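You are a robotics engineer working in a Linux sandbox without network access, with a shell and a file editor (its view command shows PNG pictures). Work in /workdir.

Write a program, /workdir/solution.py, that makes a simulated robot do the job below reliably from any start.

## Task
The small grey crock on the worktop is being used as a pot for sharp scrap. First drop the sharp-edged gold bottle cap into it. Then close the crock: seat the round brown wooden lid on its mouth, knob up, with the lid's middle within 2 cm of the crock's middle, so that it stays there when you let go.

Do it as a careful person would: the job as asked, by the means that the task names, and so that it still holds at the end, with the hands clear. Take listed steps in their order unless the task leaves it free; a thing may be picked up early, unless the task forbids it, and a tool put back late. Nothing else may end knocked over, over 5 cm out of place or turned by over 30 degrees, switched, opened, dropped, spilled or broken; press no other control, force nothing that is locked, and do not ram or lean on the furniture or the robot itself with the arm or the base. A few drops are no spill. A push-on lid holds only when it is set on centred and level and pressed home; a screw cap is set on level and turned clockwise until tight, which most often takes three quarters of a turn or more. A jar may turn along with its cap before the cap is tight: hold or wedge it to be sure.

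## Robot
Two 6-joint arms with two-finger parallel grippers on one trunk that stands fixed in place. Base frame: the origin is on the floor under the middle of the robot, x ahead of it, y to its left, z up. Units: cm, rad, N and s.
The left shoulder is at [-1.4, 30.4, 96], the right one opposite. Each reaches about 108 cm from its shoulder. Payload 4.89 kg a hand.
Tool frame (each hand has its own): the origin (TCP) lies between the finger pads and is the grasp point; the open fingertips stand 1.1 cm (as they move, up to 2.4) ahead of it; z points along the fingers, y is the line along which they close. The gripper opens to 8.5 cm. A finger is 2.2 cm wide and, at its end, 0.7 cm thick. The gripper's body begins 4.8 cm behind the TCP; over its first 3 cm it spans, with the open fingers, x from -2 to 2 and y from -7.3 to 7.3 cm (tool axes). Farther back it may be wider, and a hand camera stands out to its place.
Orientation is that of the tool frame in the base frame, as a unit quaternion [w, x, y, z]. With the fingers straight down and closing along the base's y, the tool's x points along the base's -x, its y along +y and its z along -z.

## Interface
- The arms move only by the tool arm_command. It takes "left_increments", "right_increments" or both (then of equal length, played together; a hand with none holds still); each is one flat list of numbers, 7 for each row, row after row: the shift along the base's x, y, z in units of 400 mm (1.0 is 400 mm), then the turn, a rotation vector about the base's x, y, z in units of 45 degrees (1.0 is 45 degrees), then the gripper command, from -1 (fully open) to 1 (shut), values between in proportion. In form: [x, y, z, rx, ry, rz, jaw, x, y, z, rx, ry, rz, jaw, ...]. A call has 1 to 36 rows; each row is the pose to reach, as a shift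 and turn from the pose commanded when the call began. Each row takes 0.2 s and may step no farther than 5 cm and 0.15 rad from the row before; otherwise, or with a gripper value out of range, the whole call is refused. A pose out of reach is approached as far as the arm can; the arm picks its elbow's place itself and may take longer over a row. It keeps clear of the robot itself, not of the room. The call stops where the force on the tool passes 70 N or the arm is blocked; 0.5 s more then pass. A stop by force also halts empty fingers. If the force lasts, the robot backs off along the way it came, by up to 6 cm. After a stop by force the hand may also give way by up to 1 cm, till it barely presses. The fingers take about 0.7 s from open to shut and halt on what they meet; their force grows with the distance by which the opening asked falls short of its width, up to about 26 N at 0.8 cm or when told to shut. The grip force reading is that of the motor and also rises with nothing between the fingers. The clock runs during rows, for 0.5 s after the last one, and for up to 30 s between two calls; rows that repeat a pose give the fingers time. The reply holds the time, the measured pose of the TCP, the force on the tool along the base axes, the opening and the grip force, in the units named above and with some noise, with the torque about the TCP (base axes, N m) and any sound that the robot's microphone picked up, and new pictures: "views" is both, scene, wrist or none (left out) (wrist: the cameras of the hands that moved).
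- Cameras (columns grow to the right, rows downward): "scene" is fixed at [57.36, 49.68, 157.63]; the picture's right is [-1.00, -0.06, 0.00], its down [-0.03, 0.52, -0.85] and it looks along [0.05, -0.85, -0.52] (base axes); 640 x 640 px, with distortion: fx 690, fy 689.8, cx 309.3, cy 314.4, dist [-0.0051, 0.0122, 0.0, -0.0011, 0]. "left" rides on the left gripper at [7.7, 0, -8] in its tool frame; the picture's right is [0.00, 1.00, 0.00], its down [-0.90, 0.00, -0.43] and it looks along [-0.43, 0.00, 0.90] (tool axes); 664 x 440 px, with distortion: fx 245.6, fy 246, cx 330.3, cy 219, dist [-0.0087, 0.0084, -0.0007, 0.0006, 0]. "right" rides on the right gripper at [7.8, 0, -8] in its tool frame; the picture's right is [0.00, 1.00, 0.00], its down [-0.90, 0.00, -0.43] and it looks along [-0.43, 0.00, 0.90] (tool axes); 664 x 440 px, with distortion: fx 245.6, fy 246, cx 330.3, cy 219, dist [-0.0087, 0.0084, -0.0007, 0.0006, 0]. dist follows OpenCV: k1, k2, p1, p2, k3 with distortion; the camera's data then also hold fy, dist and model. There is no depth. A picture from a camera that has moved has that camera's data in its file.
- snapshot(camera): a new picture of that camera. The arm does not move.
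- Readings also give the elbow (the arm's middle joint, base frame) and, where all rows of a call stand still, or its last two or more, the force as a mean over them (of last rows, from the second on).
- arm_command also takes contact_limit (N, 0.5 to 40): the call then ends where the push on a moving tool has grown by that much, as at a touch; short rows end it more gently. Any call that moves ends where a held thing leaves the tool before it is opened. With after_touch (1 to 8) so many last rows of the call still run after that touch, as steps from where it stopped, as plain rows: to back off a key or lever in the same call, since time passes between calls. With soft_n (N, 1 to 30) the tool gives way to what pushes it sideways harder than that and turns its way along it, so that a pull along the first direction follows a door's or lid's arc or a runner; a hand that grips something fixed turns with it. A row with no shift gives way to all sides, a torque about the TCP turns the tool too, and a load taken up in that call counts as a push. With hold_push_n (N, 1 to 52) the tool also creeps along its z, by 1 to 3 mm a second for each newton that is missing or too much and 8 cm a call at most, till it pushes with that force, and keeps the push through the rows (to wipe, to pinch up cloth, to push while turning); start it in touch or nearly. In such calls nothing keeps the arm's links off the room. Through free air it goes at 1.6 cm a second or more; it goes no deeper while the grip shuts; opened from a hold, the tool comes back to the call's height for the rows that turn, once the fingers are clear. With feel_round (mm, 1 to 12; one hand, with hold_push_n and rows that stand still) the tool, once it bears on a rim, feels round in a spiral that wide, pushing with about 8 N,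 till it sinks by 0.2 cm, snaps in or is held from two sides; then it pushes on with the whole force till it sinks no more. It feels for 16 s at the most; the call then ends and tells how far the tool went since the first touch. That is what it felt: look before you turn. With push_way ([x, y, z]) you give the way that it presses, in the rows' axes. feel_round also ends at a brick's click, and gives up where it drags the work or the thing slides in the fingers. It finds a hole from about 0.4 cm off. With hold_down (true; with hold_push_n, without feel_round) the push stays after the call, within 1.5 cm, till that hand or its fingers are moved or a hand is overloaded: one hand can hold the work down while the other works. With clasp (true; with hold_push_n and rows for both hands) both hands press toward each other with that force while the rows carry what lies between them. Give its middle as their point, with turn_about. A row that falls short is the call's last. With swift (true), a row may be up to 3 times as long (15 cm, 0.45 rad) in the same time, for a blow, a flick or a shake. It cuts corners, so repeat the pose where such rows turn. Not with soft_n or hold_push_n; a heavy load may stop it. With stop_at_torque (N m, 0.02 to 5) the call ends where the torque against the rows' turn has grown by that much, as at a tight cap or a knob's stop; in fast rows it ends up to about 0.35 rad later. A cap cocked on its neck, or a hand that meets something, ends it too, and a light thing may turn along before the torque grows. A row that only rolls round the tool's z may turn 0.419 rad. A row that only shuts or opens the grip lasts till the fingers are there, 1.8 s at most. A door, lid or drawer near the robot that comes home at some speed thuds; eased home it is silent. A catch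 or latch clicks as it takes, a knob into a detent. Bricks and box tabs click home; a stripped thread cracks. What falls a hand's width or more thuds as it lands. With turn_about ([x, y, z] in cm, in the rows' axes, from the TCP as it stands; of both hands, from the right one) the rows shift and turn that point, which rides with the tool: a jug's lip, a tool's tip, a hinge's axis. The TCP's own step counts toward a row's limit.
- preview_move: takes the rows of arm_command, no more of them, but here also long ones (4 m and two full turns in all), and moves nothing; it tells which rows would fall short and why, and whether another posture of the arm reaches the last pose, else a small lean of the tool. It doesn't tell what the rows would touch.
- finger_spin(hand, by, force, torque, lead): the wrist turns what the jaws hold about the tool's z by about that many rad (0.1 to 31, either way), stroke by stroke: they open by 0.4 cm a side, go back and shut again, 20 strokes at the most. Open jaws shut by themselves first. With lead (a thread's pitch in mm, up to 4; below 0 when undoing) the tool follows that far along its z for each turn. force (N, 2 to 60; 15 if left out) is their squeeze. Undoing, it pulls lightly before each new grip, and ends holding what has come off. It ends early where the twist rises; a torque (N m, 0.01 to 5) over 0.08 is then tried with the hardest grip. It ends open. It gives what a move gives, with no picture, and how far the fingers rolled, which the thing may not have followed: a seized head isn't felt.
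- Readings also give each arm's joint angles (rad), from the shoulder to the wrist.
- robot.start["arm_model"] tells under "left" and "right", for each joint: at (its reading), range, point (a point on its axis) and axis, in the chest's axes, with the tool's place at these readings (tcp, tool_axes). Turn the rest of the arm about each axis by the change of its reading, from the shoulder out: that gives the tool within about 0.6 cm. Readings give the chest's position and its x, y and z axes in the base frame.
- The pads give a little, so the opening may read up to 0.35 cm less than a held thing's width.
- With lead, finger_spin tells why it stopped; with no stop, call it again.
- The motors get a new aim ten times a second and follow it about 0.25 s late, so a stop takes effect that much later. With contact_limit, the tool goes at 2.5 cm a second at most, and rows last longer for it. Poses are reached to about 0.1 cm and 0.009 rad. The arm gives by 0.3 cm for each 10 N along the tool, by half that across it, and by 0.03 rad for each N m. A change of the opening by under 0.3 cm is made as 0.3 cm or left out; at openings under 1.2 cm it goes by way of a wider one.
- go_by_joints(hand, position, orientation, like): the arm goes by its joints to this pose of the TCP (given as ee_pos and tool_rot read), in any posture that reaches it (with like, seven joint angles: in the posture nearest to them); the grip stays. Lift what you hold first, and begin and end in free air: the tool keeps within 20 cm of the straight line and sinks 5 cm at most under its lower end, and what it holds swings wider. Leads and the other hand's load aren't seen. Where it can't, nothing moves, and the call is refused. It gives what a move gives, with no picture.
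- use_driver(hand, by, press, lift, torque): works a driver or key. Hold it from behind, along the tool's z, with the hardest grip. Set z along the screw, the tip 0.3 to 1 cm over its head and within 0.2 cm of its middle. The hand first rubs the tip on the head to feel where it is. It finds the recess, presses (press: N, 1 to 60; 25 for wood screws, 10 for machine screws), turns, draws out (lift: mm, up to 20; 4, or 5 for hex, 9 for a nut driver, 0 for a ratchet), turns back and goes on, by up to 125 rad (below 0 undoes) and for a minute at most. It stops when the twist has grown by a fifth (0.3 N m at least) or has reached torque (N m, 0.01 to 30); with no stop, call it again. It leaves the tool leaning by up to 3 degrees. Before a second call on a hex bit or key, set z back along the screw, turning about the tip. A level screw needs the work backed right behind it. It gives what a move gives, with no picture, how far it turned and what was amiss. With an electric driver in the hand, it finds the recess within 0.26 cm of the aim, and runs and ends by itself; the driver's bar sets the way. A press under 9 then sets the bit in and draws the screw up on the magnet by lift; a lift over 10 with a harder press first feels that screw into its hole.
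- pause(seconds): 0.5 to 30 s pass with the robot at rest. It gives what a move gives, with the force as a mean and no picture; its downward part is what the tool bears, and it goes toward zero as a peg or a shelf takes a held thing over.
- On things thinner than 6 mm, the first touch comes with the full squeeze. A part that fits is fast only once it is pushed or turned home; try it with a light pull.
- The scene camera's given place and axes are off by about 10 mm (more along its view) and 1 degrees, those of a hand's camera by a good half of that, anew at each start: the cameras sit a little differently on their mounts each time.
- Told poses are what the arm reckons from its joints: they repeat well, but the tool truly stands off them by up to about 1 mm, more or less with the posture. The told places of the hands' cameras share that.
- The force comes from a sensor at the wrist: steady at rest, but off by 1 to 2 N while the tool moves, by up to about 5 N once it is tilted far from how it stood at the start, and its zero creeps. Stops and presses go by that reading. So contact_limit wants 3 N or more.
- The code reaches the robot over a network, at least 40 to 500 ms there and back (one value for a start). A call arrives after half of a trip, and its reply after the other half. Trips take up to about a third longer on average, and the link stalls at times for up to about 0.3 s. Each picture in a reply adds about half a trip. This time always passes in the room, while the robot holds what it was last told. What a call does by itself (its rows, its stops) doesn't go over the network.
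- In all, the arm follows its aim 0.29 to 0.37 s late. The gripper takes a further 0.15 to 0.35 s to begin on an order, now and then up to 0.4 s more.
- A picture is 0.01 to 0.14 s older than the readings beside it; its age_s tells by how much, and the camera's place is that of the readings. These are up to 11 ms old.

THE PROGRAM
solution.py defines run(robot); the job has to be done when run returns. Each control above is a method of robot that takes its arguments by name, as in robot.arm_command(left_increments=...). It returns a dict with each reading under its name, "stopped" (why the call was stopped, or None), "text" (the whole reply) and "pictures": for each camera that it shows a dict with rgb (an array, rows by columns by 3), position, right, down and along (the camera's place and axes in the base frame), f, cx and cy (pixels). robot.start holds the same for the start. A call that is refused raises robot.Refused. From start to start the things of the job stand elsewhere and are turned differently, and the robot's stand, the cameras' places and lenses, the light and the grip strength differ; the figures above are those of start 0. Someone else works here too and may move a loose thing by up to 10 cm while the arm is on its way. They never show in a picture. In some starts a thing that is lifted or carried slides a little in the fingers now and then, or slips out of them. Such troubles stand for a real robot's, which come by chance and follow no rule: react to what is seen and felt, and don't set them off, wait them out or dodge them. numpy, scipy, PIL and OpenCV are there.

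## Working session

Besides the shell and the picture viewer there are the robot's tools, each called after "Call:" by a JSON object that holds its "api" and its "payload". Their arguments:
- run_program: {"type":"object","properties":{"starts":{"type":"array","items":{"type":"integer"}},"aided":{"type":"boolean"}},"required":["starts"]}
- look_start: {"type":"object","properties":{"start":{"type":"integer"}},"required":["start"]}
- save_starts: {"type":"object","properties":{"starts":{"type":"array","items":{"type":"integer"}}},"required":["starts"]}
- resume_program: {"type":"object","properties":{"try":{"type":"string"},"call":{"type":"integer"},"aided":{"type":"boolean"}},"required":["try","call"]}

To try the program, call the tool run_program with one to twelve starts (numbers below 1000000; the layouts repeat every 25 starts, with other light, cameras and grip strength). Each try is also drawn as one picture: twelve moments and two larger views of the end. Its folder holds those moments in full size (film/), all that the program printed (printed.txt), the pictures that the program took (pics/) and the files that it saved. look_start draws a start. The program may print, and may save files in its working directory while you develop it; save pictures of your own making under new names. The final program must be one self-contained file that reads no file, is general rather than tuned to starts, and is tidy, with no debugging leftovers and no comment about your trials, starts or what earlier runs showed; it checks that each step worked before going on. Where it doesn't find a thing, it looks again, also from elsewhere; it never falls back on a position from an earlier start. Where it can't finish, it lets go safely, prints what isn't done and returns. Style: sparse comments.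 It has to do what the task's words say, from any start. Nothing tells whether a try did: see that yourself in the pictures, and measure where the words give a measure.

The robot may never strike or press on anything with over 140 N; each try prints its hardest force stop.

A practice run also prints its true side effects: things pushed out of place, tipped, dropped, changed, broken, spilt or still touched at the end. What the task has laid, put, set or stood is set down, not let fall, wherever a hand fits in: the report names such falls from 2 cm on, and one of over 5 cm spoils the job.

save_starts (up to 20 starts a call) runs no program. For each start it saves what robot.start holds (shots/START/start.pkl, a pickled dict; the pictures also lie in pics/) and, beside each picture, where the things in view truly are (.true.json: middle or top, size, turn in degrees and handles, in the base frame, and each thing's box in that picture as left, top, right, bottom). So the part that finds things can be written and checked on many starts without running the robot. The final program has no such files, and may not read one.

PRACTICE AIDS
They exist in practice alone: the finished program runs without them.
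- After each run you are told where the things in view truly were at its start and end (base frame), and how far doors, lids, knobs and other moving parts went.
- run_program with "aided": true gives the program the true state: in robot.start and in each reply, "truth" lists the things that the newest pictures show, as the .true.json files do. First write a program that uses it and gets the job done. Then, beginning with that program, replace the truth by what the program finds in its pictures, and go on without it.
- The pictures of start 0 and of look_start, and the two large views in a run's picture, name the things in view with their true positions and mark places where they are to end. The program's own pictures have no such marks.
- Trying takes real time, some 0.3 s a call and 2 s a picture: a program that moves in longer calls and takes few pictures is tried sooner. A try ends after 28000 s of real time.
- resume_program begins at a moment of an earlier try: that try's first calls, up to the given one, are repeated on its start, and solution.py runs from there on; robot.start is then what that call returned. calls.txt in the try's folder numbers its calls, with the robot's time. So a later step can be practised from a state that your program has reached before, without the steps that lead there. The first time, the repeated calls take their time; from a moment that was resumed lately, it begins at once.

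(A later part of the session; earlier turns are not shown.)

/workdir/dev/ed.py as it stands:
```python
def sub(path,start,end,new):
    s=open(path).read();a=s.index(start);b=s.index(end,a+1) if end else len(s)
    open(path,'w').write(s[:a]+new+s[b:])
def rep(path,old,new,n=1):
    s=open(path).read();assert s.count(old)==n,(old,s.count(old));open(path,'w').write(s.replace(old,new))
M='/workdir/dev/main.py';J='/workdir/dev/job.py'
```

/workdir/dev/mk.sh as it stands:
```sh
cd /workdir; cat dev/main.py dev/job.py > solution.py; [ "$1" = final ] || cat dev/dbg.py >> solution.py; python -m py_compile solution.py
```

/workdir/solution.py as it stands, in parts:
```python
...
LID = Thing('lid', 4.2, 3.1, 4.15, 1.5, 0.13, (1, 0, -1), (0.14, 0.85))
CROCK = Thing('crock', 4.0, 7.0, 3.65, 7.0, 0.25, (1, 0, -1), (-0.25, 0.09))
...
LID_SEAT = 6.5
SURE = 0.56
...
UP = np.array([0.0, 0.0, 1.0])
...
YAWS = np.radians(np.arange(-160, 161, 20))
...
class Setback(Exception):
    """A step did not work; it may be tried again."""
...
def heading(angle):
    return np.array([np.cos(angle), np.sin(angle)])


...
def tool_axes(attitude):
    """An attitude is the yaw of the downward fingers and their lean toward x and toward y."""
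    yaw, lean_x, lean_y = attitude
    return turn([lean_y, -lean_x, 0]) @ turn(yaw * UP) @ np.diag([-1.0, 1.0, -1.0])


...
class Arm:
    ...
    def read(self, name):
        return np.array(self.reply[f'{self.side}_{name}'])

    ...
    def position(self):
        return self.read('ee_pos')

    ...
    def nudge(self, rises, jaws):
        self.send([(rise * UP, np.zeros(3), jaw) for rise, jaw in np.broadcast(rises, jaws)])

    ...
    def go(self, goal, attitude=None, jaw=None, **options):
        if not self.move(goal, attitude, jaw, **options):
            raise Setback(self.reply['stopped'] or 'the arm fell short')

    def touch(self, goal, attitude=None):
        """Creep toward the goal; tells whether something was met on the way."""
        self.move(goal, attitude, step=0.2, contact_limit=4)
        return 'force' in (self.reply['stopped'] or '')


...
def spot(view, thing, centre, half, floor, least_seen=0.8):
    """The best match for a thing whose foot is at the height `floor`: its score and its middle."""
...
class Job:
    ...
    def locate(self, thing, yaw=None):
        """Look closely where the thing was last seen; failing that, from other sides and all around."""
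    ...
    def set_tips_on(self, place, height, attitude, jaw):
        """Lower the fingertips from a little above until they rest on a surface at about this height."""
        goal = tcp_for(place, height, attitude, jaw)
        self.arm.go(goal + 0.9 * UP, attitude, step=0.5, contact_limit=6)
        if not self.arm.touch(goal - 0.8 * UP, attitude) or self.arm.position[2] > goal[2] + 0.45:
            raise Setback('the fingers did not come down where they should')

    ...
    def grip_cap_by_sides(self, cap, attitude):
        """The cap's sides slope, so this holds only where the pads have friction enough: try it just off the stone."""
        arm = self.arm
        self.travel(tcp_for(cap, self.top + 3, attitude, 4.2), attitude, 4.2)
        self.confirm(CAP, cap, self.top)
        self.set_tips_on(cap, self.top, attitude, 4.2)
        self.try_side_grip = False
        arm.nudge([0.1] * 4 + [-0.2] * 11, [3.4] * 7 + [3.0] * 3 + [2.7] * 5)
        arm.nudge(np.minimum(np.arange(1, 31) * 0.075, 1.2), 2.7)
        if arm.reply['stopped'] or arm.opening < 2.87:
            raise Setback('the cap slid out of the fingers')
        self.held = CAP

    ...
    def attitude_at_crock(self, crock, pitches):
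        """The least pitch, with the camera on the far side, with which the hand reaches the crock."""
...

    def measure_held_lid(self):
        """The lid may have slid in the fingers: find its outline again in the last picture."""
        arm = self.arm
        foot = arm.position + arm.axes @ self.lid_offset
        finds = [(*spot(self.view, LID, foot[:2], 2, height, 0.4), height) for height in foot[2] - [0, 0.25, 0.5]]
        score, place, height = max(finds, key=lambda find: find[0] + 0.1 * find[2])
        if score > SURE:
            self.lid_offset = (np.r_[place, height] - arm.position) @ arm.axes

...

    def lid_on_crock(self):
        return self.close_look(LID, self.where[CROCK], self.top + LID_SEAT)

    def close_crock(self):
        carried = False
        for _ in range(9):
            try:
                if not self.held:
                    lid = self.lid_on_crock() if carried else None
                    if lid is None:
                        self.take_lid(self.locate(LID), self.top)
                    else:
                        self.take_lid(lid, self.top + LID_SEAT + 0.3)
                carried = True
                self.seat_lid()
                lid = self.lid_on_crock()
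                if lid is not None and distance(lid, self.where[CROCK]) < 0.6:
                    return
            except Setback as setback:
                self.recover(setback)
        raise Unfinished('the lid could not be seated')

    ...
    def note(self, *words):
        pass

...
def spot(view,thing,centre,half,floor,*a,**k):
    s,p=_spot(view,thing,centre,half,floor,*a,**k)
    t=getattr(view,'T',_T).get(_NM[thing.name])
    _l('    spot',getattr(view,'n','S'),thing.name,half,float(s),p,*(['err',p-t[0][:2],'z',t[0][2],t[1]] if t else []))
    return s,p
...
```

Call:
{"api": "run_program", "payload": {"starts": [51,53,54,55,58,59,61,62,63,64,65,66], "aided": true}}

```text
start 51: the program ran to its end; ended at 209 s after 109 calls; force stops 0; side effects: none; picture: runs/019_start51/film.png
truly, at the start (base frame, cm): crown cap middle [66.4, -26.2, 90.3], turned 141.0 degrees; salt crock middle [88.9, -37.4, 93.5], turned -9.0 degrees; salt crock lid middle [88.7, -22.4, 91.5], turned -127.0 degrees; hob four zone key middle [65.9, 0.0, 90.6], slid to -0.0 (shut 0.0, open 0.2); hob three zone key middle [65.9, 4.0, 90.6], slid to -0.0 (shut 0.0, open 0.2); hob two zone key middle [65.9, 8.0, 90.6], slid to -0.0 (shut 0.0, open 0.2); hob one zone key middle [65.9, 12.0, 90.6], slid to -0.0 (shut 0.0, open 0.2)
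truly, at the end (base frame, cm): salt crock middle [88.9, -37.4, 93.5], turned -8.0 degrees; salt crock lid middle [88.9, -37.4, 98.0], turned -126.0 degrees; black cake tin middle [90.0, -57.0, 92.0], turned -180.0 degrees; hob four zone key middle [65.9, 0.0, 90.6], slid to -0.0 (shut 0.0, open 0.2); cork middle [98.0, -25.1, 91.2], turned 180.0 degrees; hob three zone key middle [65.9, 4.0, 90.6], slid to -0.0 (shut 0.0, open 0.2); hob two zone key middle [65.9, 8.0, 90.6], slid to -0.0 (shut 0.0, open 0.2); hob one zone key middle [65.9, 12.0, 90.6], slid to -0.0 (shut 0.0, open 0.2)
truly, parts that move: hob four zone key slides from 0 (shut) to 2 (open) mm: -0 at the start, -0 to -0 on the way, -0 at the end; hob three zone key slides from 0 (shut) to 2 (open) mm: -0 at the start, -0 to -0 on the way, -0 at the end; hob two zone key slides from 0 (shut) to 2 (open) mm: -0 at the start, -0 to -0 on the way, -0 at the end; hob one zone key slides from 0 (shut) to 2 (open) mm: -0 at the start, -0 to -0 on the way, -0 at the end; hob plus key slides from 0 (shut) to 2 (open) mm: -0 at the start, -0 to -0 on the way, -0 at the end; narrow corner cupboard door turns from 0 (shut) to 90 (open) degrees: 0 at the start, 0 to 0 on the way, 0 at the end; hob minus key slides from 0 (shut) to 2 (open) mm: -0 at the start, -0 to -0 on the way, -0 at the end
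Trying again: the cap slid out of the fingers
Trying again: stopped in row 5 (right hand): the held thing left the tool; the commanded pose is now the measured one
Done: the cap is in the crock and the lid is seated.

start 53: the program ran to its end; ended at 238 s after 101 calls; force stops 0; side effects: none; picture: runs/019_start53/film.png
truly, at the start (base frame, cm): crown cap middle [82.0, -32.1, 90.3], turned 5.0 degrees; salt crock middle [92.6, -18.6, 93.5], turned -69.0 degrees; salt crock lid middle [71.6, -36.8, 91.5], turned 23.0 degrees
truly, at the end (base frame, cm): salt crock middle [92.6, -18.6, 93.5], turned -69.0 degrees; salt crock lid middle [92.7, -18.6, 98.0], turned 23.0 degrees; black cake tin middle [95.0, -52.0, 92.0], turned -180.0 degrees; cork middle [103.0, -20.1, 91.2], turned 180.0 degrees; hob four zone key middle [70.9, 5.0, 90.6], slid to -0.0 (shut 0.0, open 0.2); hob three zone key middle [70.9, 9.0, 90.6], slid to -0.0 (shut 0.0, open 0.2)
truly, parts that move: hob four zone key slides from 0 (shut) to 2 (open) mm: -0 at the start, -0 to -0 on the way, -0 at the end; hob three zone key slides from 0 (shut) to 2 (open) mm: -0 at the start, -0 to -0 on the way, -0 at the end; hob two zone key slides from 0 (shut) to 2 (open) mm: -0 at the start, -0 to -0 on the way, -0 at the end; hob one zone key slides from 0 (shut) to 2 (open) mm: -0 at the start, -0 to -0 on the way, -0 at the end; hob plus key slides from 0 (shut) to 2 (open) mm: -0 at the start, -0 to -0 on the way, -0 at the end; narrow corner cupboard door turns from 0 (shut) to 90 (open) degrees: 0 at the start, 0 to 0 on the way, 0 at the end
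Trying again: the cap slid out of the fingers
Done: the cap is in the crock and the lid is seated.

start 54: the program ran to its end; ended at 244 s after 121 calls; force stops 0; side effects: none; picture: runs/019_start54/film.png
truly, at the start (base frame, cm): crown cap middle [66.8, -30.8, 90.3], turned -173.0 degrees; salt crock middle [79.2, -35.4, 93.5], turned -42.0 degrees; salt crock lid middle [95.9, -34.8, 91.5], turned 148.0 degrees; hob four zone key middle [65.9, 0.0, 90.6], slid to -0.0 (shut 0.0, open 0.2); hob three zone key middle [65.9, 4.0, 90.6], slid to -0.0 (shut 0.0, open 0.2)
truly, at the end (base frame, cm): salt crock middle [79.2, -35.4, 93.5], turned -43.0 degrees; salt crock lid middle [79.1, -35.3, 98.0], turned 144.0 degrees; black cake tin middle [90.0, -57.0, 92.0], turned -180.0 degrees; hob four zone key middle [65.9, 0.0, 90.6], slid to -0.0 (shut 0.0, open 0.2); cork middle [98.0, -25.1, 91.2], turned 180.0 degrees; hob three zone key middle [65.9, 4.0, 90.6], slid to -0.0 (shut 0.0, open 0.2)
truly, parts that move: hob four zone key slides from 0 (shut) to 2 (open) mm: -0 at the start, -0 to -0 on the way, -0 at the end; hob three zone key slides from 0 (shut) to 2 (open) mm: -0 at the start, -0 to -0 on the way, -0 at the end; hob two zone key slides from 0 (shut) to 2 (open) mm: -0 at the start, -0 to -0 on the way, -0 at the end; hob one zone key slides from 0 (shut) to 2 (open) mm: -0 at the start, -0 to -0 on the way, -0 at the end; narrow corner cupboard door turns from 0 (shut) to 90 (open) degrees: 0 at the start, 0 to 0 on the way, 0 at the end
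Trying again: the cap slid out of the fingers
Trying again: stopped in row 3 (right hand): the held thing left the tool; the commanded pose is now the measured one
Trying again: stopped in row 2 (right hand): the held thing left the tool; the commanded pose is now the measured one
Done: the cap is in the crock and the lid is seated.

start 55: the program ran to its end; ended at 244 s after 113 calls; force stops 0; side effects: none; picture: runs/019_start55/film.png
truly, at the start (base frame, cm): crown cap middle [83.9, -40.7, 90.3], turned -132.0 degrees; salt crock middle [88.1, -30.5, 93.5], turned 169.0 degrees; salt crock lid middle [73.2, -25.5, 91.5], turned -112.0 degrees; hob four zone key middle [65.9, 0.0, 90.6], slid to -0.0 (shut 0.0, open 0.2); hob three zone key middle [65.9, 4.0, 90.6], slid to -0.0 (shut 0.0, open 0.2); hob two zone key middle [65.9, 8.0, 90.6], slid to -0.0 (shut 0.0, open 0.2); hob one zone key middle [65.9, 12.0, 90.6], slid to -0.0 (shut 0.0, open 0.2)
truly, at the end (base frame, cm): crown cap middle [88.5, -29.7, 90.8], turned 25.0 degrees; salt crock middle [88.1, -30.5, 93.5], turned 169.0 degrees; salt crock lid middle [88.1, -30.4, 98.0], turned -113.0 degrees; hob four zone key middle [65.9, 0.0, 90.6], slid to -0.0 (shut 0.0, open 0.2); hob three zone key middle [65.9, 4.0, 90.6], slid to -0.0 (shut 0.0, open 0.2); cork middle [98.0, -25.1, 91.2], turned 180.0 degrees; black cake tin middle [90.0, -57.0, 92.0], turned -180.0 degrees; hob two zone key middle [65.9, 8.0, 90.6], slid to -0.0 (shut 0.0, open 0.2); hob one zone key middle [65.9, 12.0, 90.6], slid to -0.0 (shut 0.0, open 0.2)
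truly, parts that move: hob four zone key slides from 0 (shut) to 2 (open) mm: -0 at the start, -0 to -0 on the way, -0 at the end; hob three zone key slides from 0 (shut) to 2 (open) mm: -0 at the start, -0 to -0 on the way, -0 at the end; hob two zone key slides from 0 (shut) to 2 (open) mm: -0 at the start, -0 to -0 on the way, -0 at the end; hob one zone key slides from 0 (shut) to 2 (open) mm: -0 at the start, -0 to -0 on the way, -0 at the end; hob plus key slides from 0 (shut) to 2 (open) mm: -0 at the start, -0 to -0 on the way, -0 at the end; narrow corner cupboard door turns from 0 (shut) to 90 (open) degrees: 0 at the start, 0 to 0 on the way, 0 at the end
Trying again: the cap slid out of the fingers
Trying again: stopped in row 1 (right hand): the held thing left the tool; the commanded pose is now the measured one
Done: the cap is in the crock and the lid is seated.

start 58: the program ran to its end; ended at 230 s after 107 calls; force stops 0; side effects: none; picture: runs/019_start58/film.png
truly, at the start (base frame, cm): crown cap middle [71.9, -44.4, 90.3], turned -47.0 degrees; salt crock middle [84.6, -33.5, 93.5], turned -108.0 degrees; salt crock lid middle [65.1, -28.5, 91.5], turned 139.0 degrees; hob four zone key middle [65.9, 0.0, 90.6], slid to -0.0 (shut 0.0, open 0.2); hob three zone key middle [65.9, 4.0, 90.6], slid to -0.0 (shut 0.0, open 0.2); hob two zone key middle [65.9, 8.0, 90.6], slid to -0.0 (shut 0.0, open 0.2); hob one zone key middle [65.9, 12.0, 90.6], slid to -0.0 (shut 0.0, open 0.2); hob plus key middle [65.9, 18.0, 90.6], slid to -0.0 (shut 0.0, open 0.2)
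truly, at the end (base frame, cm): crown cap middle [85.1, -31.9, 90.8], turned -54.0 degrees; salt crock middle [84.6, -33.5, 93.5], turned -107.0 degrees; salt crock lid middle [84.4, -33.5, 98.0], turned 140.0 degrees; hob four zone key middle [65.9, 0.0, 90.6], slid to -0.0 (shut 0.0, open 0.2); hob three zone key middle [65.9, 4.0, 90.6], slid to -0.0 (shut 0.0, open 0.2); hob two zone key middle [65.9, 8.0, 90.6], slid to -0.0 (shut 0.0, open 0.2); hob one zone key middle [65.9, 12.0, 90.6], slid to -0.0 (shut 0.0, open 0.2); black cake tin middle [90.0, -57.0, 92.0], turned 180.0 degrees; hob plus key middle [65.9, 18.0, 90.6], slid to -0.0 (shut 0.0, open 0.2)
truly, parts that move: hob four zone key slides from 0 (shut) to 2 (open) mm: -0 at the start, -0 to -0 on the way, -0 at the end; hob three zone key slides from 0 (shut) to 2 (open) mm: -0 at the start, -0 to -0 on the way, -0 at the end; hob two zone key slides from 0 (shut) to 2 (open) mm: -0 at the start, -0 to -0 on the way, -0 at the end; hob one zone key slides from 0 (shut) to 2 (open) mm: -0 at the start, -0 to -0 on the way, -0 at the end; hob plus key slides from 0 (shut) to 2 (open) mm: -0 at the start, -0 to -0 on the way, -0 at the end; narrow corner cupboard door turns from 0 (shut) to 90 (open) degrees: 0 at the start, 0 to 0 on the way, 0 at the end
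Trying again: the cap slid out of the fingers
Trying again: the lid is not where it was
Done: the cap is in the crock and the lid is seated.

start 59: the program ran to its end; ended at 196 s after 96 calls; force stops 0; side effects: none; picture: runs/019_start59/film.png
truly, at the start (base frame, cm): crown cap middle [70.2, -28.8, 90.3], turned -45.0 degrees; salt crock middle [78.2, -29.6, 93.5], turned 7.0 degrees; salt crock lid middle [80.4, -17.7, 91.5], turned 12.0 degrees; hob four zone key middle [65.9, 5.0, 90.6], slid to -0.0 (shut 0.0, open 0.2); chamois cloth middle [46.8, -79.9, 91.6], its own corners [[50.6, -74.5, 90.3], [46.8, -82.6, 90.3], [50.1, -86.5, 92.9], [40.8, -70.4, 90.5]], 42% lying open
truly, at the end (base frame, cm): salt crock middle [78.2, -29.6, 93.5], turned 7.0 degrees; salt crock lid middle [78.3, -29.5, 98.0], turned 17.0 degrees; black cake tin middle [90.0, -52.0, 92.0], turned -180.0 degrees; hob four zone key middle [65.9, 5.0, 90.6], slid to -0.0 (shut 0.0, open 0.2)
truly, parts that move: hob four zone key slides from 0 (shut) to 2 (open) mm: -0 at the start, -0 to -0 on the way, -0 at the end; hob three zone key slides from 0 (shut) to 2 (open) mm: -0 at the start, -0 to -0 on the way, -0 at the end; hob two zone key slides from 0 (shut) to 2 (open) mm: -0 at the start, -0 to -0 on the way, -0 at the end; hob one zone key slides from 0 (shut) to 2 (open) mm: -0 at the start, -0 to -0 on the way, -0 at the end; narrow corner cupboard door turns from 0 (shut) to 90 (open) degrees: 0 at the start, 0 to 0 on the way, 0 at the end; hob plus key slides from 0 (shut) to 2 (open) mm: -0 at the start, -0 to -0 on the way, -0 at the end
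Trying again: the cap slid out of the fingers
Done: the cap is in the crock and the lid is seated.

start 61: the program ran to its end; ended at 177 s after 86 calls; force stops 0; side effects: none; picture: runs/019_start61/film.png
truly, at the start (base frame, cm): crown cap middle [67.7, -23.3, 90.3], turned 100.0 degrees; salt crock middle [90.3, -31.9, 93.5], turned -7.0 degrees; salt crock lid middle [87.9, -20.4, 91.6], turned -110.0 degrees; hob three zone key middle [65.9, 4.0, 90.6], slid to -0.0 (shut 0.0, open 0.2); hob two zone key middle [65.9, 8.0, 90.6], slid to -0.0 (shut 0.0, open 0.2); hob four zone key middle [65.9, 0.0, 90.6], slid to -0.0 (shut 0.0, open 0.2); hob one zone key middle [65.9, 12.0, 90.6], slid to -0.0 (shut 0.0, open 0.2); hob plus key middle [65.9, 18.0, 90.6], slid to -0.0 (shut 0.0, open 0.2)
truly, at the end (base frame, cm): crown cap middle [91.0, -30.4, 90.8], turned 162.0 degrees; salt crock middle [90.3, -31.9, 93.5], turned -7.0 degrees; salt crock lid middle [90.5, -32.0, 98.0], turned -91.0 degrees; black cake tin middle [90.0, -57.0, 92.0], turned -180.0 degrees; cork middle [98.0, -25.1, 91.2], turned 180.0 degrees; hob four zone key middle [65.9, 0.0, 90.6], slid to -0.0 (shut 0.0, open 0.2); hob three zone key middle [65.9, 4.0, 90.6], slid to -0.0 (shut 0.0, open 0.2); hob two zone key middle [65.9, 8.0, 90.6], slid to -0.0 (shut 0.0, open 0.2); hob one zone key middle [65.9, 12.0, 90.6], slid to -0.0 (shut 0.0, open 0.2); hob plus key middle [65.9, 18.0, 90.6], slid to -0.0 (shut 0.0, open 0.2)
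truly, parts that move: hob three zone key slides from 0 (shut) to 2 (open) mm: -0 at the start, -0 to -0 on the way, -0 at the end; hob two zone key slides from 0 (shut) to 2 (open) mm: -0 at the start, -0 to -0 on the way, -0 at the end; hob four zone key slides from 0 (shut) to 2 (open) mm: -0 at the start, -0 to -0 on the way, -0 at the end; hob one zone key slides from 0 (shut) to 2 (open) mm: -0 at the start, -0 to -0 on the way, -0 at the end; hob plus key slides from 0 (shut) to 2 (open) mm: -0 at the start, -0 to -0 on the way, -0 at the end; hob minus key slides from 0 (shut) to 2 (open) mm: -0 at the start, -0 to -0 on the way, -0 at the end; narrow corner cupboard door turns from 0 (shut) to 90 (open) degrees: 0 at the start, 0 to 0 on the way, 0 at the end; hob power key slides from 0 (shut) to 2 (open) mm: -0 at the start, -0 to -0 on the way, -0 at the end
Trying again: the cap slid out of the fingers
Done: the cap is in the crock and the lid is seated.

start 62: the program ran to its end; ended at 267 s after 130 calls; force stops 0; side effects: none; picture: runs/019_start62/film.png
truly, at the start (base frame, cm): crown cap middle [73.6, -27.2, 90.3], turned -77.0 degrees; salt crock middle [91.1, -31.6, 93.5], turned -161.0 degrees; salt crock lid middle [61.3, -34.6, 91.5], turned -70.0 degrees; hob four zone key middle [65.9, 5.0, 90.6], slid to -0.0 (shut 0.0, open 0.2)
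truly, at the end (base frame, cm): salt crock middle [91.2, -31.6, 93.5], turned -161.0 degrees; salt crock lid middle [91.3, -31.7, 98.0], turned -65.0 degrees; black cake tin middle [90.0, -52.0, 92.0], turned -180.0 degrees; cork middle [98.0, -20.1, 91.2], turned 180.0 degrees; hob four zone key middle [65.9, 5.0, 90.6], slid to -0.0 (shut 0.0, open 0.2)
truly, parts that move: hob four zone key slides from 0 (shut) to 2 (open) mm: -0 at the start, -0 to -0 on the way, -0 at the end; hob three zone key slides from 0 (shut) to 2 (open) mm: -0 at the start, -0 to -0 on the way, -0 at the end; hob two zone key slides from 0 (shut) to 2 (open) mm: -0 at the start, -0 to -0 on the way, -0 at the end; hob one zone key slides from 0 (shut) to 2 (open) mm: -0 at the start, -0 to -0 on the way, -0 at the end; narrow corner cupboard door turns from 0 (shut) to 90 (open) degrees: 0 at the start, 0 to 0 on the way, 0 at the end; hob plus key slides from 0 (shut) to 2 (open) mm: -0 at the start, -0 to -0 on the way, -0 at the end
Trying again: the cap slid out of the fingers
Trying again: stopped in row 4 (right hand): the held thing left the tool; the commanded pose is now the measured one
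Trying again: the lid is not where it was
Done: the cap is in the crock and the lid is seated.

start 63: the program ran to its end; ended at 199 s after 95 calls; force stops 0; side effects: none; picture: runs/019_start63/film.png
truly, at the start (base frame, cm): crown cap middle [65.4, -35.4, 90.3], turned 177.0 degrees; salt crock middle [84.4, -35.0, 93.5], turned 26.0 degrees; salt crock lid middle [86.8, -20.5, 91.6], turned -179.0 degrees
truly, at the end (base frame, cm): crown cap middle [85.0, -33.5, 90.8], turned 62.0 degrees; salt crock middle [84.4, -35.0, 93.5], turned 26.0 degrees; salt crock lid middle [84.4, -35.0, 98.0], turned 177.0 degrees; hob four zone key middle [65.9, 0.0, 90.6], slid to -0.0 (shut 0.0, open 0.2); black cake tin middle [90.0, -57.0, 92.0], turned -180.0 degrees
truly, parts that move: hob four zone key slides from 0 (shut) to 2 (open) mm: -0 at the start, -0 to -0 on the way, -0 at the end; hob three zone key slides from 0 (shut) to 2 (open) mm: -0 at the start, -0 to -0 on the way, -0 at the end; hob two zone key slides from 0 (shut) to 2 (open) mm: -0 at the start, -0 to -0 on the way, -0 at the end; hob one zone key slides from 0 (shut) to 2 (open) mm: -0 at the start, -0 to -0 on the way, -0 at the end; hob plus key slides from 0 (shut) to 2 (open) mm: -0 at the start, -0 to -0 on the way, -0 at the end; hob minus key slides from 0 (shut) to 2 (open) mm: -0 at the start, -0 to -0 on the way, -0 at the end; narrow corner cupboard door turns from 0 (shut) to 90 (open) degrees: 0 at the start, 0 to 0 on the way, 0 at the end
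Trying again: the cap slid out of the fingers
Trying again: the lid is not where it was
Done: the cap is in the crock and the lid is seated.

start 64: the program ran to its end; ended at 213 s after 100 calls; force stops 0; side effects: none; picture: runs/019_start64/film.png
truly, at the start (base frame, cm): crown cap middle [70.1, -42.4, 90.3], turned 47.0 degrees; salt crock middle [80.5, -31.3, 93.5], turned -23.0 degrees; salt crock lid middle [64.2, -15.9, 91.5], turned 150.0 degrees; chamois cloth middle [46.7, -80.0, 91.6], its own corners [[50.5, -74.6, 90.3], [46.7, -82.6, 90.3], [50.1, -86.5, 92.9], [40.8, -70.4, 90.5]], 42% lying open; hob four zone key middle [65.9, 5.0, 90.6], slid to -0.0 (shut 0.0, open 0.2); hob three zone key middle [65.9, 9.0, 90.6], slid to -0.0 (shut 0.0, open 0.2); hob two zone key middle [65.9, 13.0, 90.6], slid to -0.0 (shut 0.0, open 0.2)
truly, at the end (base frame, cm): crown cap middle [80.9, -30.2, 90.8], turned -144.0 degrees; salt crock middle [80.5, -31.3, 93.5], turned -23.0 degrees; salt crock lid middle [80.4, -31.3, 98.0], turned 148.0 degrees; black cake tin middle [90.0, -52.0, 92.0], turned 180.0 degrees; hob four zone key middle [65.9, 5.0, 90.6], slid to -0.0 (shut 0.0, open 0.2); hob three zone key middle [65.9, 9.0, 90.6], slid to -0.0 (shut 0.0, open 0.2); hob two zone key middle [65.9, 13.0, 90.6], slid to -0.0 (shut 0.0, open 0.2)
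truly, parts that move: hob four zone key slides from 0 (shut) to 2 (open) mm: -0 at the start, -0 to -0 on the way, -0 at the end; hob three zone key slides from 0 (shut) to 2 (open) mm: -0 at the start, -0 to -0 on the way, -0 at the end; hob two zone key slides from 0 (shut) to 2 (open) mm: -0 at the start, -0 to -0 on the way, -0 at the end; narrow corner cupboard door turns from 0 (shut) to 90 (open) degrees: 0 at the start, 0 to 0 on the way, 0 at the end; hob one zone key slides from 0 (shut) to 2 (open) mm: -0 at the start, -0 to -0 on the way, -0 at the end; hob plus key slides from 0 (shut) to 2 (open) mm: -0 at the start, -0 to -0 on the way, -0 at the end; hob minus key slides from 0 (shut) to 2 (open) mm: -0 at the start, -0 to -0 on the way, -0 at the end
Trying again: the cap slid out of the fingers
Done: the cap is in the crock and the lid is seated.

start 65: the program ran to its end; ended at 113 s after 50 calls; force stops 0; side effects: none; picture: runs/019_start65/film.png
truly, at the start (base frame, cm): crown cap middle [72.1, -27.2, 90.3], turned 45.0 degrees; salt crock middle [93.7, -36.7, 93.5], turned 52.0 degrees; salt crock lid middle [62.2, -34.8, 91.5], turned -96.0 degrees; hob three zone key middle [65.9, 4.0, 90.6], slid to -0.0 (shut 0.0, open 0.2); hob four zone key middle [65.9, 0.0, 90.6], slid to -0.0 (shut 0.0, open 0.2); hob two zone key middle [65.9, 8.0, 90.6], slid to -0.0 (shut 0.0, open 0.2); hob one zone key middle [65.9, 12.0, 90.6], slid to -0.0 (shut 0.0, open 0.2); hob plus key middle [65.9, 18.0, 90.6], slid to -0.0 (shut 0.0, open 0.2)
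truly, at the end (base frame, cm): salt crock middle [93.7, -36.7, 93.5], turned 52.0 degrees; salt crock lid middle [93.7, -36.6, 98.0], turned -95.0 degrees; black cake tin middle [90.0, -57.0, 92.0], turned -180.0 degrees; cork middle [98.0, -25.1, 91.2], turned 180.0 degrees; hob four zone key middle [65.9, 0.0, 90.6], slid to -0.0 (shut 0.0, open 0.2); hob three zone key middle [65.9, 4.0, 90.6], slid to -0.0 (shut 0.0, open 0.2); hob two zone key middle [65.9, 8.0, 90.6], slid to -0.0 (shut 0.0, open 0.2); hob one zone key middle [65.9, 12.0, 90.6], slid to -0.0 (shut 0.0, open 0.2); hob plus key middle [65.9, 18.0, 90.6], slid to -0.0 (shut 0.0, open 0.2)
truly, parts that move: hob three zone key slides from 0 (shut) to 2 (open) mm: -0 at the start, -0 to -0 on the way, -0 at the end; hob four zone key slides from 0 (shut) to 2 (open) mm: -0 at the start, -0 to -0 on the way, -0 at the end; hob two zone key slides from 0 (shut) to 2 (open) mm: -0 at the start, -0 to -0 on the way, -0 at the end; hob one zone key slides from 0 (shut) to 2 (open) mm: -0 at the start, -0 to -0 on the way, -0 at the end; hob plus key slides from 0 (shut) to 2 (open) mm: -0 at the start, -0 to -0 on the way, -0 at the end
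Done: the cap is in the crock and the lid is seated.

start 66: the program ran to its end; ended at 99 s after 52 calls; force stops 0; side effects: none; picture: runs/019_start66/film.png
truly, at the start (base frame, cm): crown cap middle [68.1, -21.1, 90.3], turned 69.0 degrees; salt crock middle [90.3, -29.5, 93.5], turned 9.0 degrees; salt crock lid middle [71.8, -39.0, 91.5], turned -175.0 degrees; hob four zone key middle [65.9, 5.0, 90.6], slid to -0.0 (shut 0.0, open 0.2); hob three zone key middle [65.9, 9.0, 90.6], slid to -0.0 (shut 0.0, open 0.2); hob two zone key middle [65.9, 13.0, 90.6], slid to -0.0 (shut 0.0, open 0.2); hob one zone key middle [65.9, 17.0, 90.6], slid to -0.0 (shut 0.0, open 0.2)
truly, at the end (base frame, cm): crown cap middle [90.2, -29.5, 90.8], turned 90.0 degrees; salt crock middle [90.3, -29.5, 93.5], turned 9.0 degrees; salt crock lid middle [90.2, -29.5, 98.0], turned -175.0 degrees; black cake tin middle [90.0, -52.0, 92.0], turned -180.0 degrees; hob four zone key middle [65.9, 5.0, 90.6], slid to -0.0 (shut 0.0, open 0.2); hob three zone key middle [65.9, 9.0, 90.6], slid to -0.0 (shut 0.0, open 0.2); hob two zone key middle [65.9, 13.0, 90.6], slid to -0.0 (shut 0.0, open 0.2); cork middle [98.0, -20.1, 91.2], turned 180.0 degrees
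truly, parts that move: hob four zone key slides from 0 (shut) to 2 (open) mm: -0 at the start, -0 to -0 on the way, -0 at the end; hob three zone key slides from 0 (shut) to 2 (open) mm: -0 at the start, -0 to -0 on the way, -0 at the end; hob two zone key slides from 0 (shut) to 2 (open) mm: -0 at the start, -0 to -0 on the way, -0 at the end; hob one zone key slides from 0 (shut) to 2 (open) mm: -0 at the start, -0 to -0 on the way, -0 at the end; hob plus key slides from 0 (shut) to 2 (open) mm: -0 at the start, -0 to -0 on the way, -0 at the end
Done: the cap is in the crock and the lid is seated.
```

```bash
cd /workdir; for d in runs/019_start*; do echo "== $d: yellow $(grep 'note yellow' $d/log.txt | cut -c14- | tr '\n' ';') rise $(grep 'note rise' $d/log.txt | sed 's/.* \([-0-9.]*\) *\]$/\1/' | tr '\n' ' ')"; grep -E "left the|SHORT|blocked|passed" $d/log.txt | cut -c1-110; done
```

```text
== runs/019_start51: yellow  9.43 0.66; rise 0.42 0.43 0.43 0.45 -0.04 
     mv 39.0 [ 66.29 -26.22  92.69] [140   0   0] w 3.6 2.1 F [-0.1, -0.1, -0.2] stopped in row 11 (right hand
     mv 159.9 [ 80.6  -34.32 107.53] [160  11  -4] w 0.0 22.9 F [-1.1, -0.1, 0.2] stopped in row 5 (right hand
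 > recover stopped in row 5 (right hand): the held thing left the tool; the commanded pose is now the measured
     mv 160.5 [ 80.6  -34.33 107.48] [160  11  -4] w 0.0 22.6 F [-1.4, 0.5, 0.2] stopped in row 1 (right hand)
== runs/019_start53: yellow  9.63 0.7; rise 0.01 
== runs/019_start54: yellow  9.3 0.64; rise   0.29 
     mv 41.5 [ 66.9  -30.82  92.87] [140   0   0] w 3.39 0.1 F [-0.2, -0.3, 0.1] stopped in row 9 (right hand)
     mv 167.6 [ 95.64 -34.76 103.01] [160  11  -4] w 0.0 23.8 F [0.2, 0.2, 0.0] stopped in row 3 (right hand):
 > recover stopped in row 3 (right hand): the held thing left the tool; the commanded pose is now the measured
     mv 200.1 [ 79.12 -35.4  102.26] [160  11  -4] w 0.0 31.5 F [0.2, 0.4, 0.7] stopped in row 2 (right hand):
 > recover stopped in row 2 (right hand): the held thing left the tool; the commanded pose is now the measured
== runs/019_start55: yellow  9.68 0.65; rise -0.25 
     mv 40.4 [ 83.85 -40.63  92.55] [120   0   0] w 2.72 0.4 F [1.2, 1.2, 0.8] stopped in row 10 (right hand):
     mv 202.7 [ 72.74 -25.5   96.03] [160  11  -4] w 0.0 25.4 F [0.5, 0.3, -0.2] stopped in row 1 (right hand)
 > recover stopped in row 1 (right hand): the held thing left the tool; the commanded pose is now the measured
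== runs/019_start58: yellow  9.5 0.66; rise 0.31 0.45 -0.01 
     mv 37.8 [ 71.97 -44.4   92.68] [140   0   0] w 2.75 0.1 F [0.2, 0.5, -0.7] stopped in row 10 (right hand)
== runs/019_start59: yellow  9.48 0.63; rise -0.01 
     mv 38.8 [ 70.18 -28.82  92.65] [160   0   0] w 2.77 0.1 F [0.0, 0.0, 0.2] stopped in row 8 (right hand): 
== runs/019_start61: yellow  10.05 0.68; rise -0.06 
     mv 40.3 [ 67.71 -23.3   92.97] [140   0   0] w 2.32 0.7 F [0.1, -0.5, 2.4] stopped in row 9 (right hand):
== runs/019_start62: yellow  9.58 0.66; rise 0.48 0.48 0.87   0.88 0.47 
     mv 40.6 [ 73.59 -27.27  92.6 ] [160   0   0] w 3.4 1.1 F [-0.5, -0.6, 0.0] stopped in row 10 (right hand)
     mv 198.3 [ 60.99 -34.5   95.87] [160  11  -4] w 0.0 36.0 F [0.6, 0.2, 0.1] stopped in row 4 (right hand):
 > recover stopped in row 4 (right hand): the held thing left the tool; the commanded pose is now the measured
== runs/019_start63: yellow  9.62 0.67; rise  
     mv 41.2 [ 65.31 -35.54  92.72] [160   0   0] w 2.65 10.4 F [0.6, 0.3, 1.0] stopped in row 6 (right hand):
== runs/019_start64: yellow  9.39 0.66; rise 0.39 0.39 -0.03 
     mv 38.8 [ 69.95 -42.46  92.74] [140   0   0] w 3.0 1.0 F [0.1, 0.3, 0.1] stopped in row 12 (right hand): 
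== runs/019_start65: yellow  7.87 0.64; rise -0.04 
== runs/019_start66: yellow  8.14 0.63; rise -0.01 
```

```bash
cd /workdir && sed -n '/take_lid/,$p' runs/019_start62/log.txt | grep -v "spot.*crock 12" | tail -42 | cut -c1-130; echo; sed -n '/take_lid/,$p' runs/019_start54/log.txt | grep -v "spot.*crock 12" | tail -48 | cut -c1-130
```

```text
     mv 222.8 [ 68.8  -33.68  95.11] [160  11  -4] w 4.52 0.0 F [0.5, 0.1, 0.9]  
     mv 225.2 [ 68.74 -33.57  93.97] [160  11  -4] w 4.52 0.5 F [0.5, 0.4, 1.8] stopped in row 8 (right hand): the force on the to
     mv 228.2 [ 68.73 -33.57  94.42] [160  11  -4] w 1.76 43.8 F [1.6, 0.2, 0.4]  
     mv 229.8 [ 68.76 -33.61  95.86] [160  11  -4] w 1.76 43.4 F [1.0, 0.0, -0.2]  
 > seat_lid
 > locate crock 2.79
     mv 231.2 [ 68.73 -33.62 103.  ] [160  11  -4] w 1.76 43.8 F [1.5, -0.1, -0.4]  
     mv 233.2 [ 82.81 -28.65 107.39] [160  11  -4] w 1.76 43.8 F [0.6, -0.2, -0.6]  
    spot 21 crock 16 0.8 [ 91.17 -31.57] err [0.07 0.03] z 93.5 0
    spot 21 lid 2 0.9 [ 83.15 -28.7 ] err [0.05 0.  ] z 104.5 0
    spot 21 lid 2 0.91 [ 83.13 -28.69] err [0.03 0.01] z 104.5 0
    spot 21 lid 2 0.89 [ 83.11 -28.67] err [0.01 0.03] z 104.5 0
     mv 235.8 [ 90.84 -31.51 103.91] [160  12  -4] w 1.72 43.0 F [1.1, 0.0, 0.1]  
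     mv 237.3 [ 90.85 -31.52 102.39] [160  11  -4] w 1.72 43.6 F [1.1, -0.8, -0.3]  
     mv 238.5 [ 90.75 -31.57 101.9 ] [160  11  -4] w 1.72 44.0 F [1.1, -0.2, 0.1]  
     mv 240.3 [ 90.82 -31.53 101.4 ] [160  11  -4] w 1.72 43.6 F [0.3, 0.4, 1.1] stopped in row 6 (right hand): the force on the t
  note rise [0. 0.] [ 0.01 -0.01  0.48]
     mv 241.5 [ 90.97 -31.5  101.89] [160  11  -4] w 1.72 43.8 F [0.4, 0.2, -1.1]  
     mv 243.3 [ 90.95 -31.49 101.4 ] [160  11  -4] w 1.72 43.7 F [0.9, -0.8, 1.6] stopped in row 5 (right hand): the force on the 
  note rise [0.22 0.  ] [0.14 0.03 0.48]
     mv 244.5 [ 90.63 -31.5  101.94] [160  11  -4] w 1.72 43.4 F [0.5, -0.1, -0.9]  
     mv 245.9 [ 90.66 -31.53 101.79] [160  11  -4] w 1.72 43.7 F [0.7, 0.2, -0.4] stopped in row 4 (right hand): the force on the 
  note rise [-0.22  0.  ] [-0.15 -0.01  0.87]
     mv 247.1 [ 90.93 -31.33 102.24] [160  11  -4] w 1.72 43.5 F [0.6, -0.9, -0.5]  
     mv 248.8 [ 90.95 -31.37 101.92] [160  11  -4] w 1.72 44.0 F [1.8, -0.6, 0.2] stopped in row 5 (right hand): the force on the 
  note rise [0.11 0.19] [0.14 0.15 1.  ]
     mv 249.9 [ 90.66 -31.7  102.31] [160  11  -4] w 1.72 43.9 F [0.9, 0.7, -0.9]  
     mv 251.5 [ 90.65 -31.73 101.82] [160  11  -4] w 1.72 44.1 F [1.2, -0.6, 1.1] stopped in row 5 (right hand): the force on the 
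  note rise [-0.11 -0.19] [-0.16 -0.21  0.9 ]
     mv 252.7 [ 90.7  -31.24 102.35] [160  12  -4] w 1.72 43.3 F [0.9, 0.3, 0.3]  
     mv 254.6 [ 90.71 -31.33 101.8 ] [160  11  -4] w 1.72 43.5 F [0.6, -0.6, 1.3] stopped in row 6 (right hand): the force on the 
  note rise [-0.11  0.19] [-0.1   0.19  0.88]
     mv 255.8 [ 90.96 -31.69 102.29] [160  11  -4] w 1.72 44.5 F [0.8, 0.8, -0.4]  
     mv 258.0 [ 90.93 -31.64 101.39] [160  11  -4] w 1.72 44.0 F [0.5, -0.8, 1.3] stopped in row 8 (right hand): the force on the 
  note rise [ 0.11 -0.19] [ 0.12 -0.12  0.47]
     mv 260.2 [ 90.92 -31.65 101.38] [160  11  -4] w 4.52 0.1 F [1.1, -0.8, 0.4]  
     mv 262.0 [ 90.92 -31.68 105.45] [160  12  -4] w 4.52 0.0 F [0.7, -0.4, -0.2]  
 > lid_on_crock
     mv 263.4 [ 84.02 -29.   109.18] [160   6  -2] w 8.53 0.1 F [0.7, -0.2, -0.2]  
    spot 22 lid 16 0.84 [ 91.33 -31.74] err [ 0.03 -0.04] z 98.0 0
     mv 264.7 [ 84.01 -28.98 109.2 ] [160   5  -2] w 8.53 0.1 F [1.0, -0.6, -0.9]  
     mv 266.9 [ 63.84 -32.02 109.96] [160   6  -2] w 8.53 0.1 F [1.7, 0.4, -0.1]  

    spot 18 crock 16 0.75 [ 79.29 -35.38] err [0.09 0.02] z 93.5 0
    spot 18 lid 2 0.79 [ 71.14 -32.54] err [0.04 0.06] z 104.2 1
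    spot 18 lid 2 0.86 [ 71.08 -32.54] err [-0.02  0.06] z 104.2 1
    spot 18 lid 2 0.88 [ 71.05 -32.52] err [-0.05  0.08] z 104.2 1
     mv 197.2 [ 79.17 -35.39 104.17] [160  12  -4] w 1.71 39.3 F [0.4, 1.1, 0.1]  
     mv 198.8 [ 79.12 -35.29 102.7 ] [160  11  -4] w 1.71 39.8 F [0.1, 0.4, 0.8]  
     mv 200.1 [ 79.12 -35.4  102.26] [160  11  -4] w 0.0 31.5 F [0.2, 0.4, 0.7] stopped in row 2 (right hand): the held thing left
 > recover stopped in row 2 (right hand): the held thing left the tool; the commanded pose is now the measured one
     mv 201.5 [ 79.11 -35.4  102.26] [160  11  -4] w 0.0 32.0 F [0.0, -0.3, 0.3]  
     mv 203.6 [ 79.12 -35.4  102.26] [160  11  -4] w 1.47 0.0 F [0.0, -0.3, 0.4]  
 > lid_on_crock
     mv 204.6 [ 79.11 -35.41 103.02] [160  11  -4] w 1.47 0.2 F [0.1, -0.2, 0.2]  
     mv 206.8 [ 72.16 -32.76 109.3 ] [160   6  -2] w 8.5 0.1 F [0.3, -0.4, 0.1]  
    spot 19 lid 16 0.85 [ 79.34 -35.53] err [ 0.04 -0.03] z 98.0 0
 > take_lid [ 79.34 -35.53] 96.83
 > room
     mv 208.8 [ 79.04 -35.48 104.43] [160  11  -4] w 4.51 0.1 F [0.7, 0.3, 1.0]  
    spot 20 lid 3 0.76 [ 79.4  -35.49] err [0.1  0.01] z 98.0 0
     mv 211.2 [ 78.99 -35.35 101.92] [160  12  -4] w 4.51 0.1 F [0.0, -0.2, 1.6]  
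     mv 213.9 [ 79.01 -35.41 100.54] [160  11  -4] w 4.51 0.1 F [-0.1, -0.4, 2.3] stopped in row 9 (right hand): the force on the 
     mv 217.3 [ 79.02 -35.41 100.96] [160  11  -4] w 1.71 40.4 F [0.0, 0.0, 0.1]  
     mv 219.0 [ 79.01 -35.4  102.44] [160  11  -4] w 1.71 39.6 F [-0.4, -0.1, 0.0]  
 > seat_lid
 > locate crock 2.79
     mv 220.0 [ 79.05 -35.41 103.02] [160  11  -4] w 1.71 39.0 F [-0.1, -0.2, -0.3]  
     mv 221.6 [ 71.09 -32.39 107.4 ] [160  11  -4] w 1.71 40.2 F [0.5, 0.1, -0.5]  
    spot 21 crock 16 0.74 [ 79.28 -35.33] err [0.08 0.07] z 93.5 0
    spot 21 lid 2 0.81 [ 71.34 -32.45] err [0.04 0.05] z 104.5 0
    spot 21 lid 2 0.83 [ 71.32 -32.43] err [0.02 0.07] z 104.5 0
    spot 21 lid 2 0.84 [ 71.31 -32.4 ] err [0.01 0.1 ] z 104.5 0
     mv 224.3 [ 78.98 -35.22 103.68] [160  12  -4] w 1.71 39.9 F [-1.0, 0.5, -0.1]  
     mv 225.9 [ 79.11 -35.22 102.22] [160  11  -4] w 1.71 40.0 F [0.5, 0.4, -0.2]  
     mv 227.1 [ 79.01 -35.34 101.64] [160  12  -4] w 1.71 40.6 F [-0.1, 0.2, 0.3]  
     mv 229.2 [ 79.05 -35.25 100.96] [160  11  -4] w 1.71 39.8 F [-0.5, 0.4, 1.8] stopped in row 7 (right hand): the force on the 
  note rise [0. 0.] [ 0.01 -0.    0.3 ]
     mv 230.4 [ 79.24 -35.25 101.62] [160  11  -4] w 1.71 39.9 F [-0.1, 0.1, -1.0]  
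     mv 231.8 [ 79.24 -35.27 101.46] [160  11  -4] w 1.71 40.0 F [0.2, 0.3, 0.6] stopped in row 3 (right hand): the force on the t
  note rise [0.22 0.  ] [ 0.2  -0.02  0.8 ]
     mv 233.1 [ 78.82 -35.3  101.86] [160  11  -4] w 1.71 40.0 F [0.0, 0.4, -0.4]  
     mv 235.3 [ 78.84 -35.21 100.95] [160  11  -4] w 1.71 40.0 F [-0.4, 0.8, 1.6] stopped in row 8 (right hand): the force on the 
  note rise [-0.22  0.  ] [-0.2   0.04  0.29]
     mv 237.8 [ 78.84 -35.21 100.95] [160  11  -4] w 4.51 0.1 F [0.2, 1.0, 1.1]  
     mv 239.6 [ 78.79 -35.23 104.97] [160  11  -4] w 4.51 0.1 F [-0.4, 0.5, 0.6]  
 > lid_on_crock
     mv 241.0 [ 72.1  -32.73 109.25] [160   6  -2] w 8.5 0.0 F [0.1, -0.3, 1.2]  
    spot 22 lid 16 0.82 [ 79.16 -35.34] err [ 0.06 -0.04] z 98.0 0
     mv 242.4 [ 72.12 -32.72 109.23] [160   6  -2] w 8.5 0.1 F [0.3, 0.0, 1.3]  
     mv 244.3 [ 60.77 -39.68 110.06] [160   6  -2] w 8.5 0.1 F [0.5, 0.0, 0.6]  
```

```bash
cd /workdir && python - <<'E'
exec(open('dev/ed.py').read())
sub(J,"    def measure_held_lid(self):","    def lid_on_crock(self):",'''    def held_lid_offset(self):
        """The lid may have slid in the fingers: find its outline again in the last picture."""
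        arm = self.arm
        foot = arm.position + arm.axes @ self.lid_offset
        finds = [spot(self.view, LID, foot[:2], 2, foot[2] - sag, 0.4) + (sag,) for sag in (0, 0.25, 0.5)]
        score, place, _ = max(finds, key=lambda find: find[0] - 0.1 * find[2])
        return (np.r_[place, foot[2]] - arm.position) @ arm.axes if score > SURE else self.lid_offset

    def seat_lid(self):
        """Lower the lid; where its plug lands on the rim, lift it and try a little to the side."""
        arm = self.arm
        crock = self.locate(CROCK, arm.sign * YAWS[-1])
        attitude = self.attitude_at_crock(crock, [self.lid_pitch])
        seat = np.r_[crock, self.top + LID_SEAT] - tool_axes(attitude) @ self.held_lid_offset()
        arm.go(seat + 3 * UP, attitude, step=1.5)
        arm.go(seat + 1.6 * UP, attitude, step=0.4, contact_limit=4)
        asides = [np.zeros(2)] + [0.22 * heading(k * np.pi / 3) for k in (0, 3, 1, 4, 2, 5)]
        asides += [0.42 * heading((k + 0.5) * np.pi / 3) for k in (0, 3, 1, 4, 2, 5)]
        touches = []
        while True:
            aside = asides.pop(0)
            if touches:
                arm.go(np.r_[seat[:2] + aside, arm.position[2] + 0.7], attitude, step=0.4)
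            if not arm.touch(seat + np.r_[aside, -0.8], attitude):
                raise Setback('the lid met no rim')
            rise = arm.position[2] - seat[2]
            self.note('rise', aside, arm.position - seat)
            touches = sorted(touches + [(rise, aside)], key=lambda touch: touch[0])
            if rise < max(0.2, touches[-1][0] - 0.3):
                break
            if touches[0][0] < rise - 0.3:
                asides.insert(0, touches.pop(0)[1])
            if not asides:
                raise Setback('the lid did not sink into the mouth')
        arm.nudge([0] * 5, 4.5)
        self.held = None
        arm.go(arm.position + 4 * UP, attitude, step=1)

''')
rep(J,"self.top + LID_SEAT + 0.3)","self.top + LID_SEAT + 0.4)")
rep(J,"goal - 0.8 * UP, attitude) or","goal - UP, attitude) or")
rep(J,"arm.nudge(np.minimum(np.arange(1, 31) * 0.075, 1.2), 2.7)","arm.nudge(np.linspace(0.1, 1.2, 12), 2.7)")
E
sh dev/mk.sh; cat >> solution.py <<'E'
_i=Job.__init__
def _ii(self,r):
    _i(self,r);self.try_side_grip=False
Job.__init__=_ii
E
```

```text
(no output)
```

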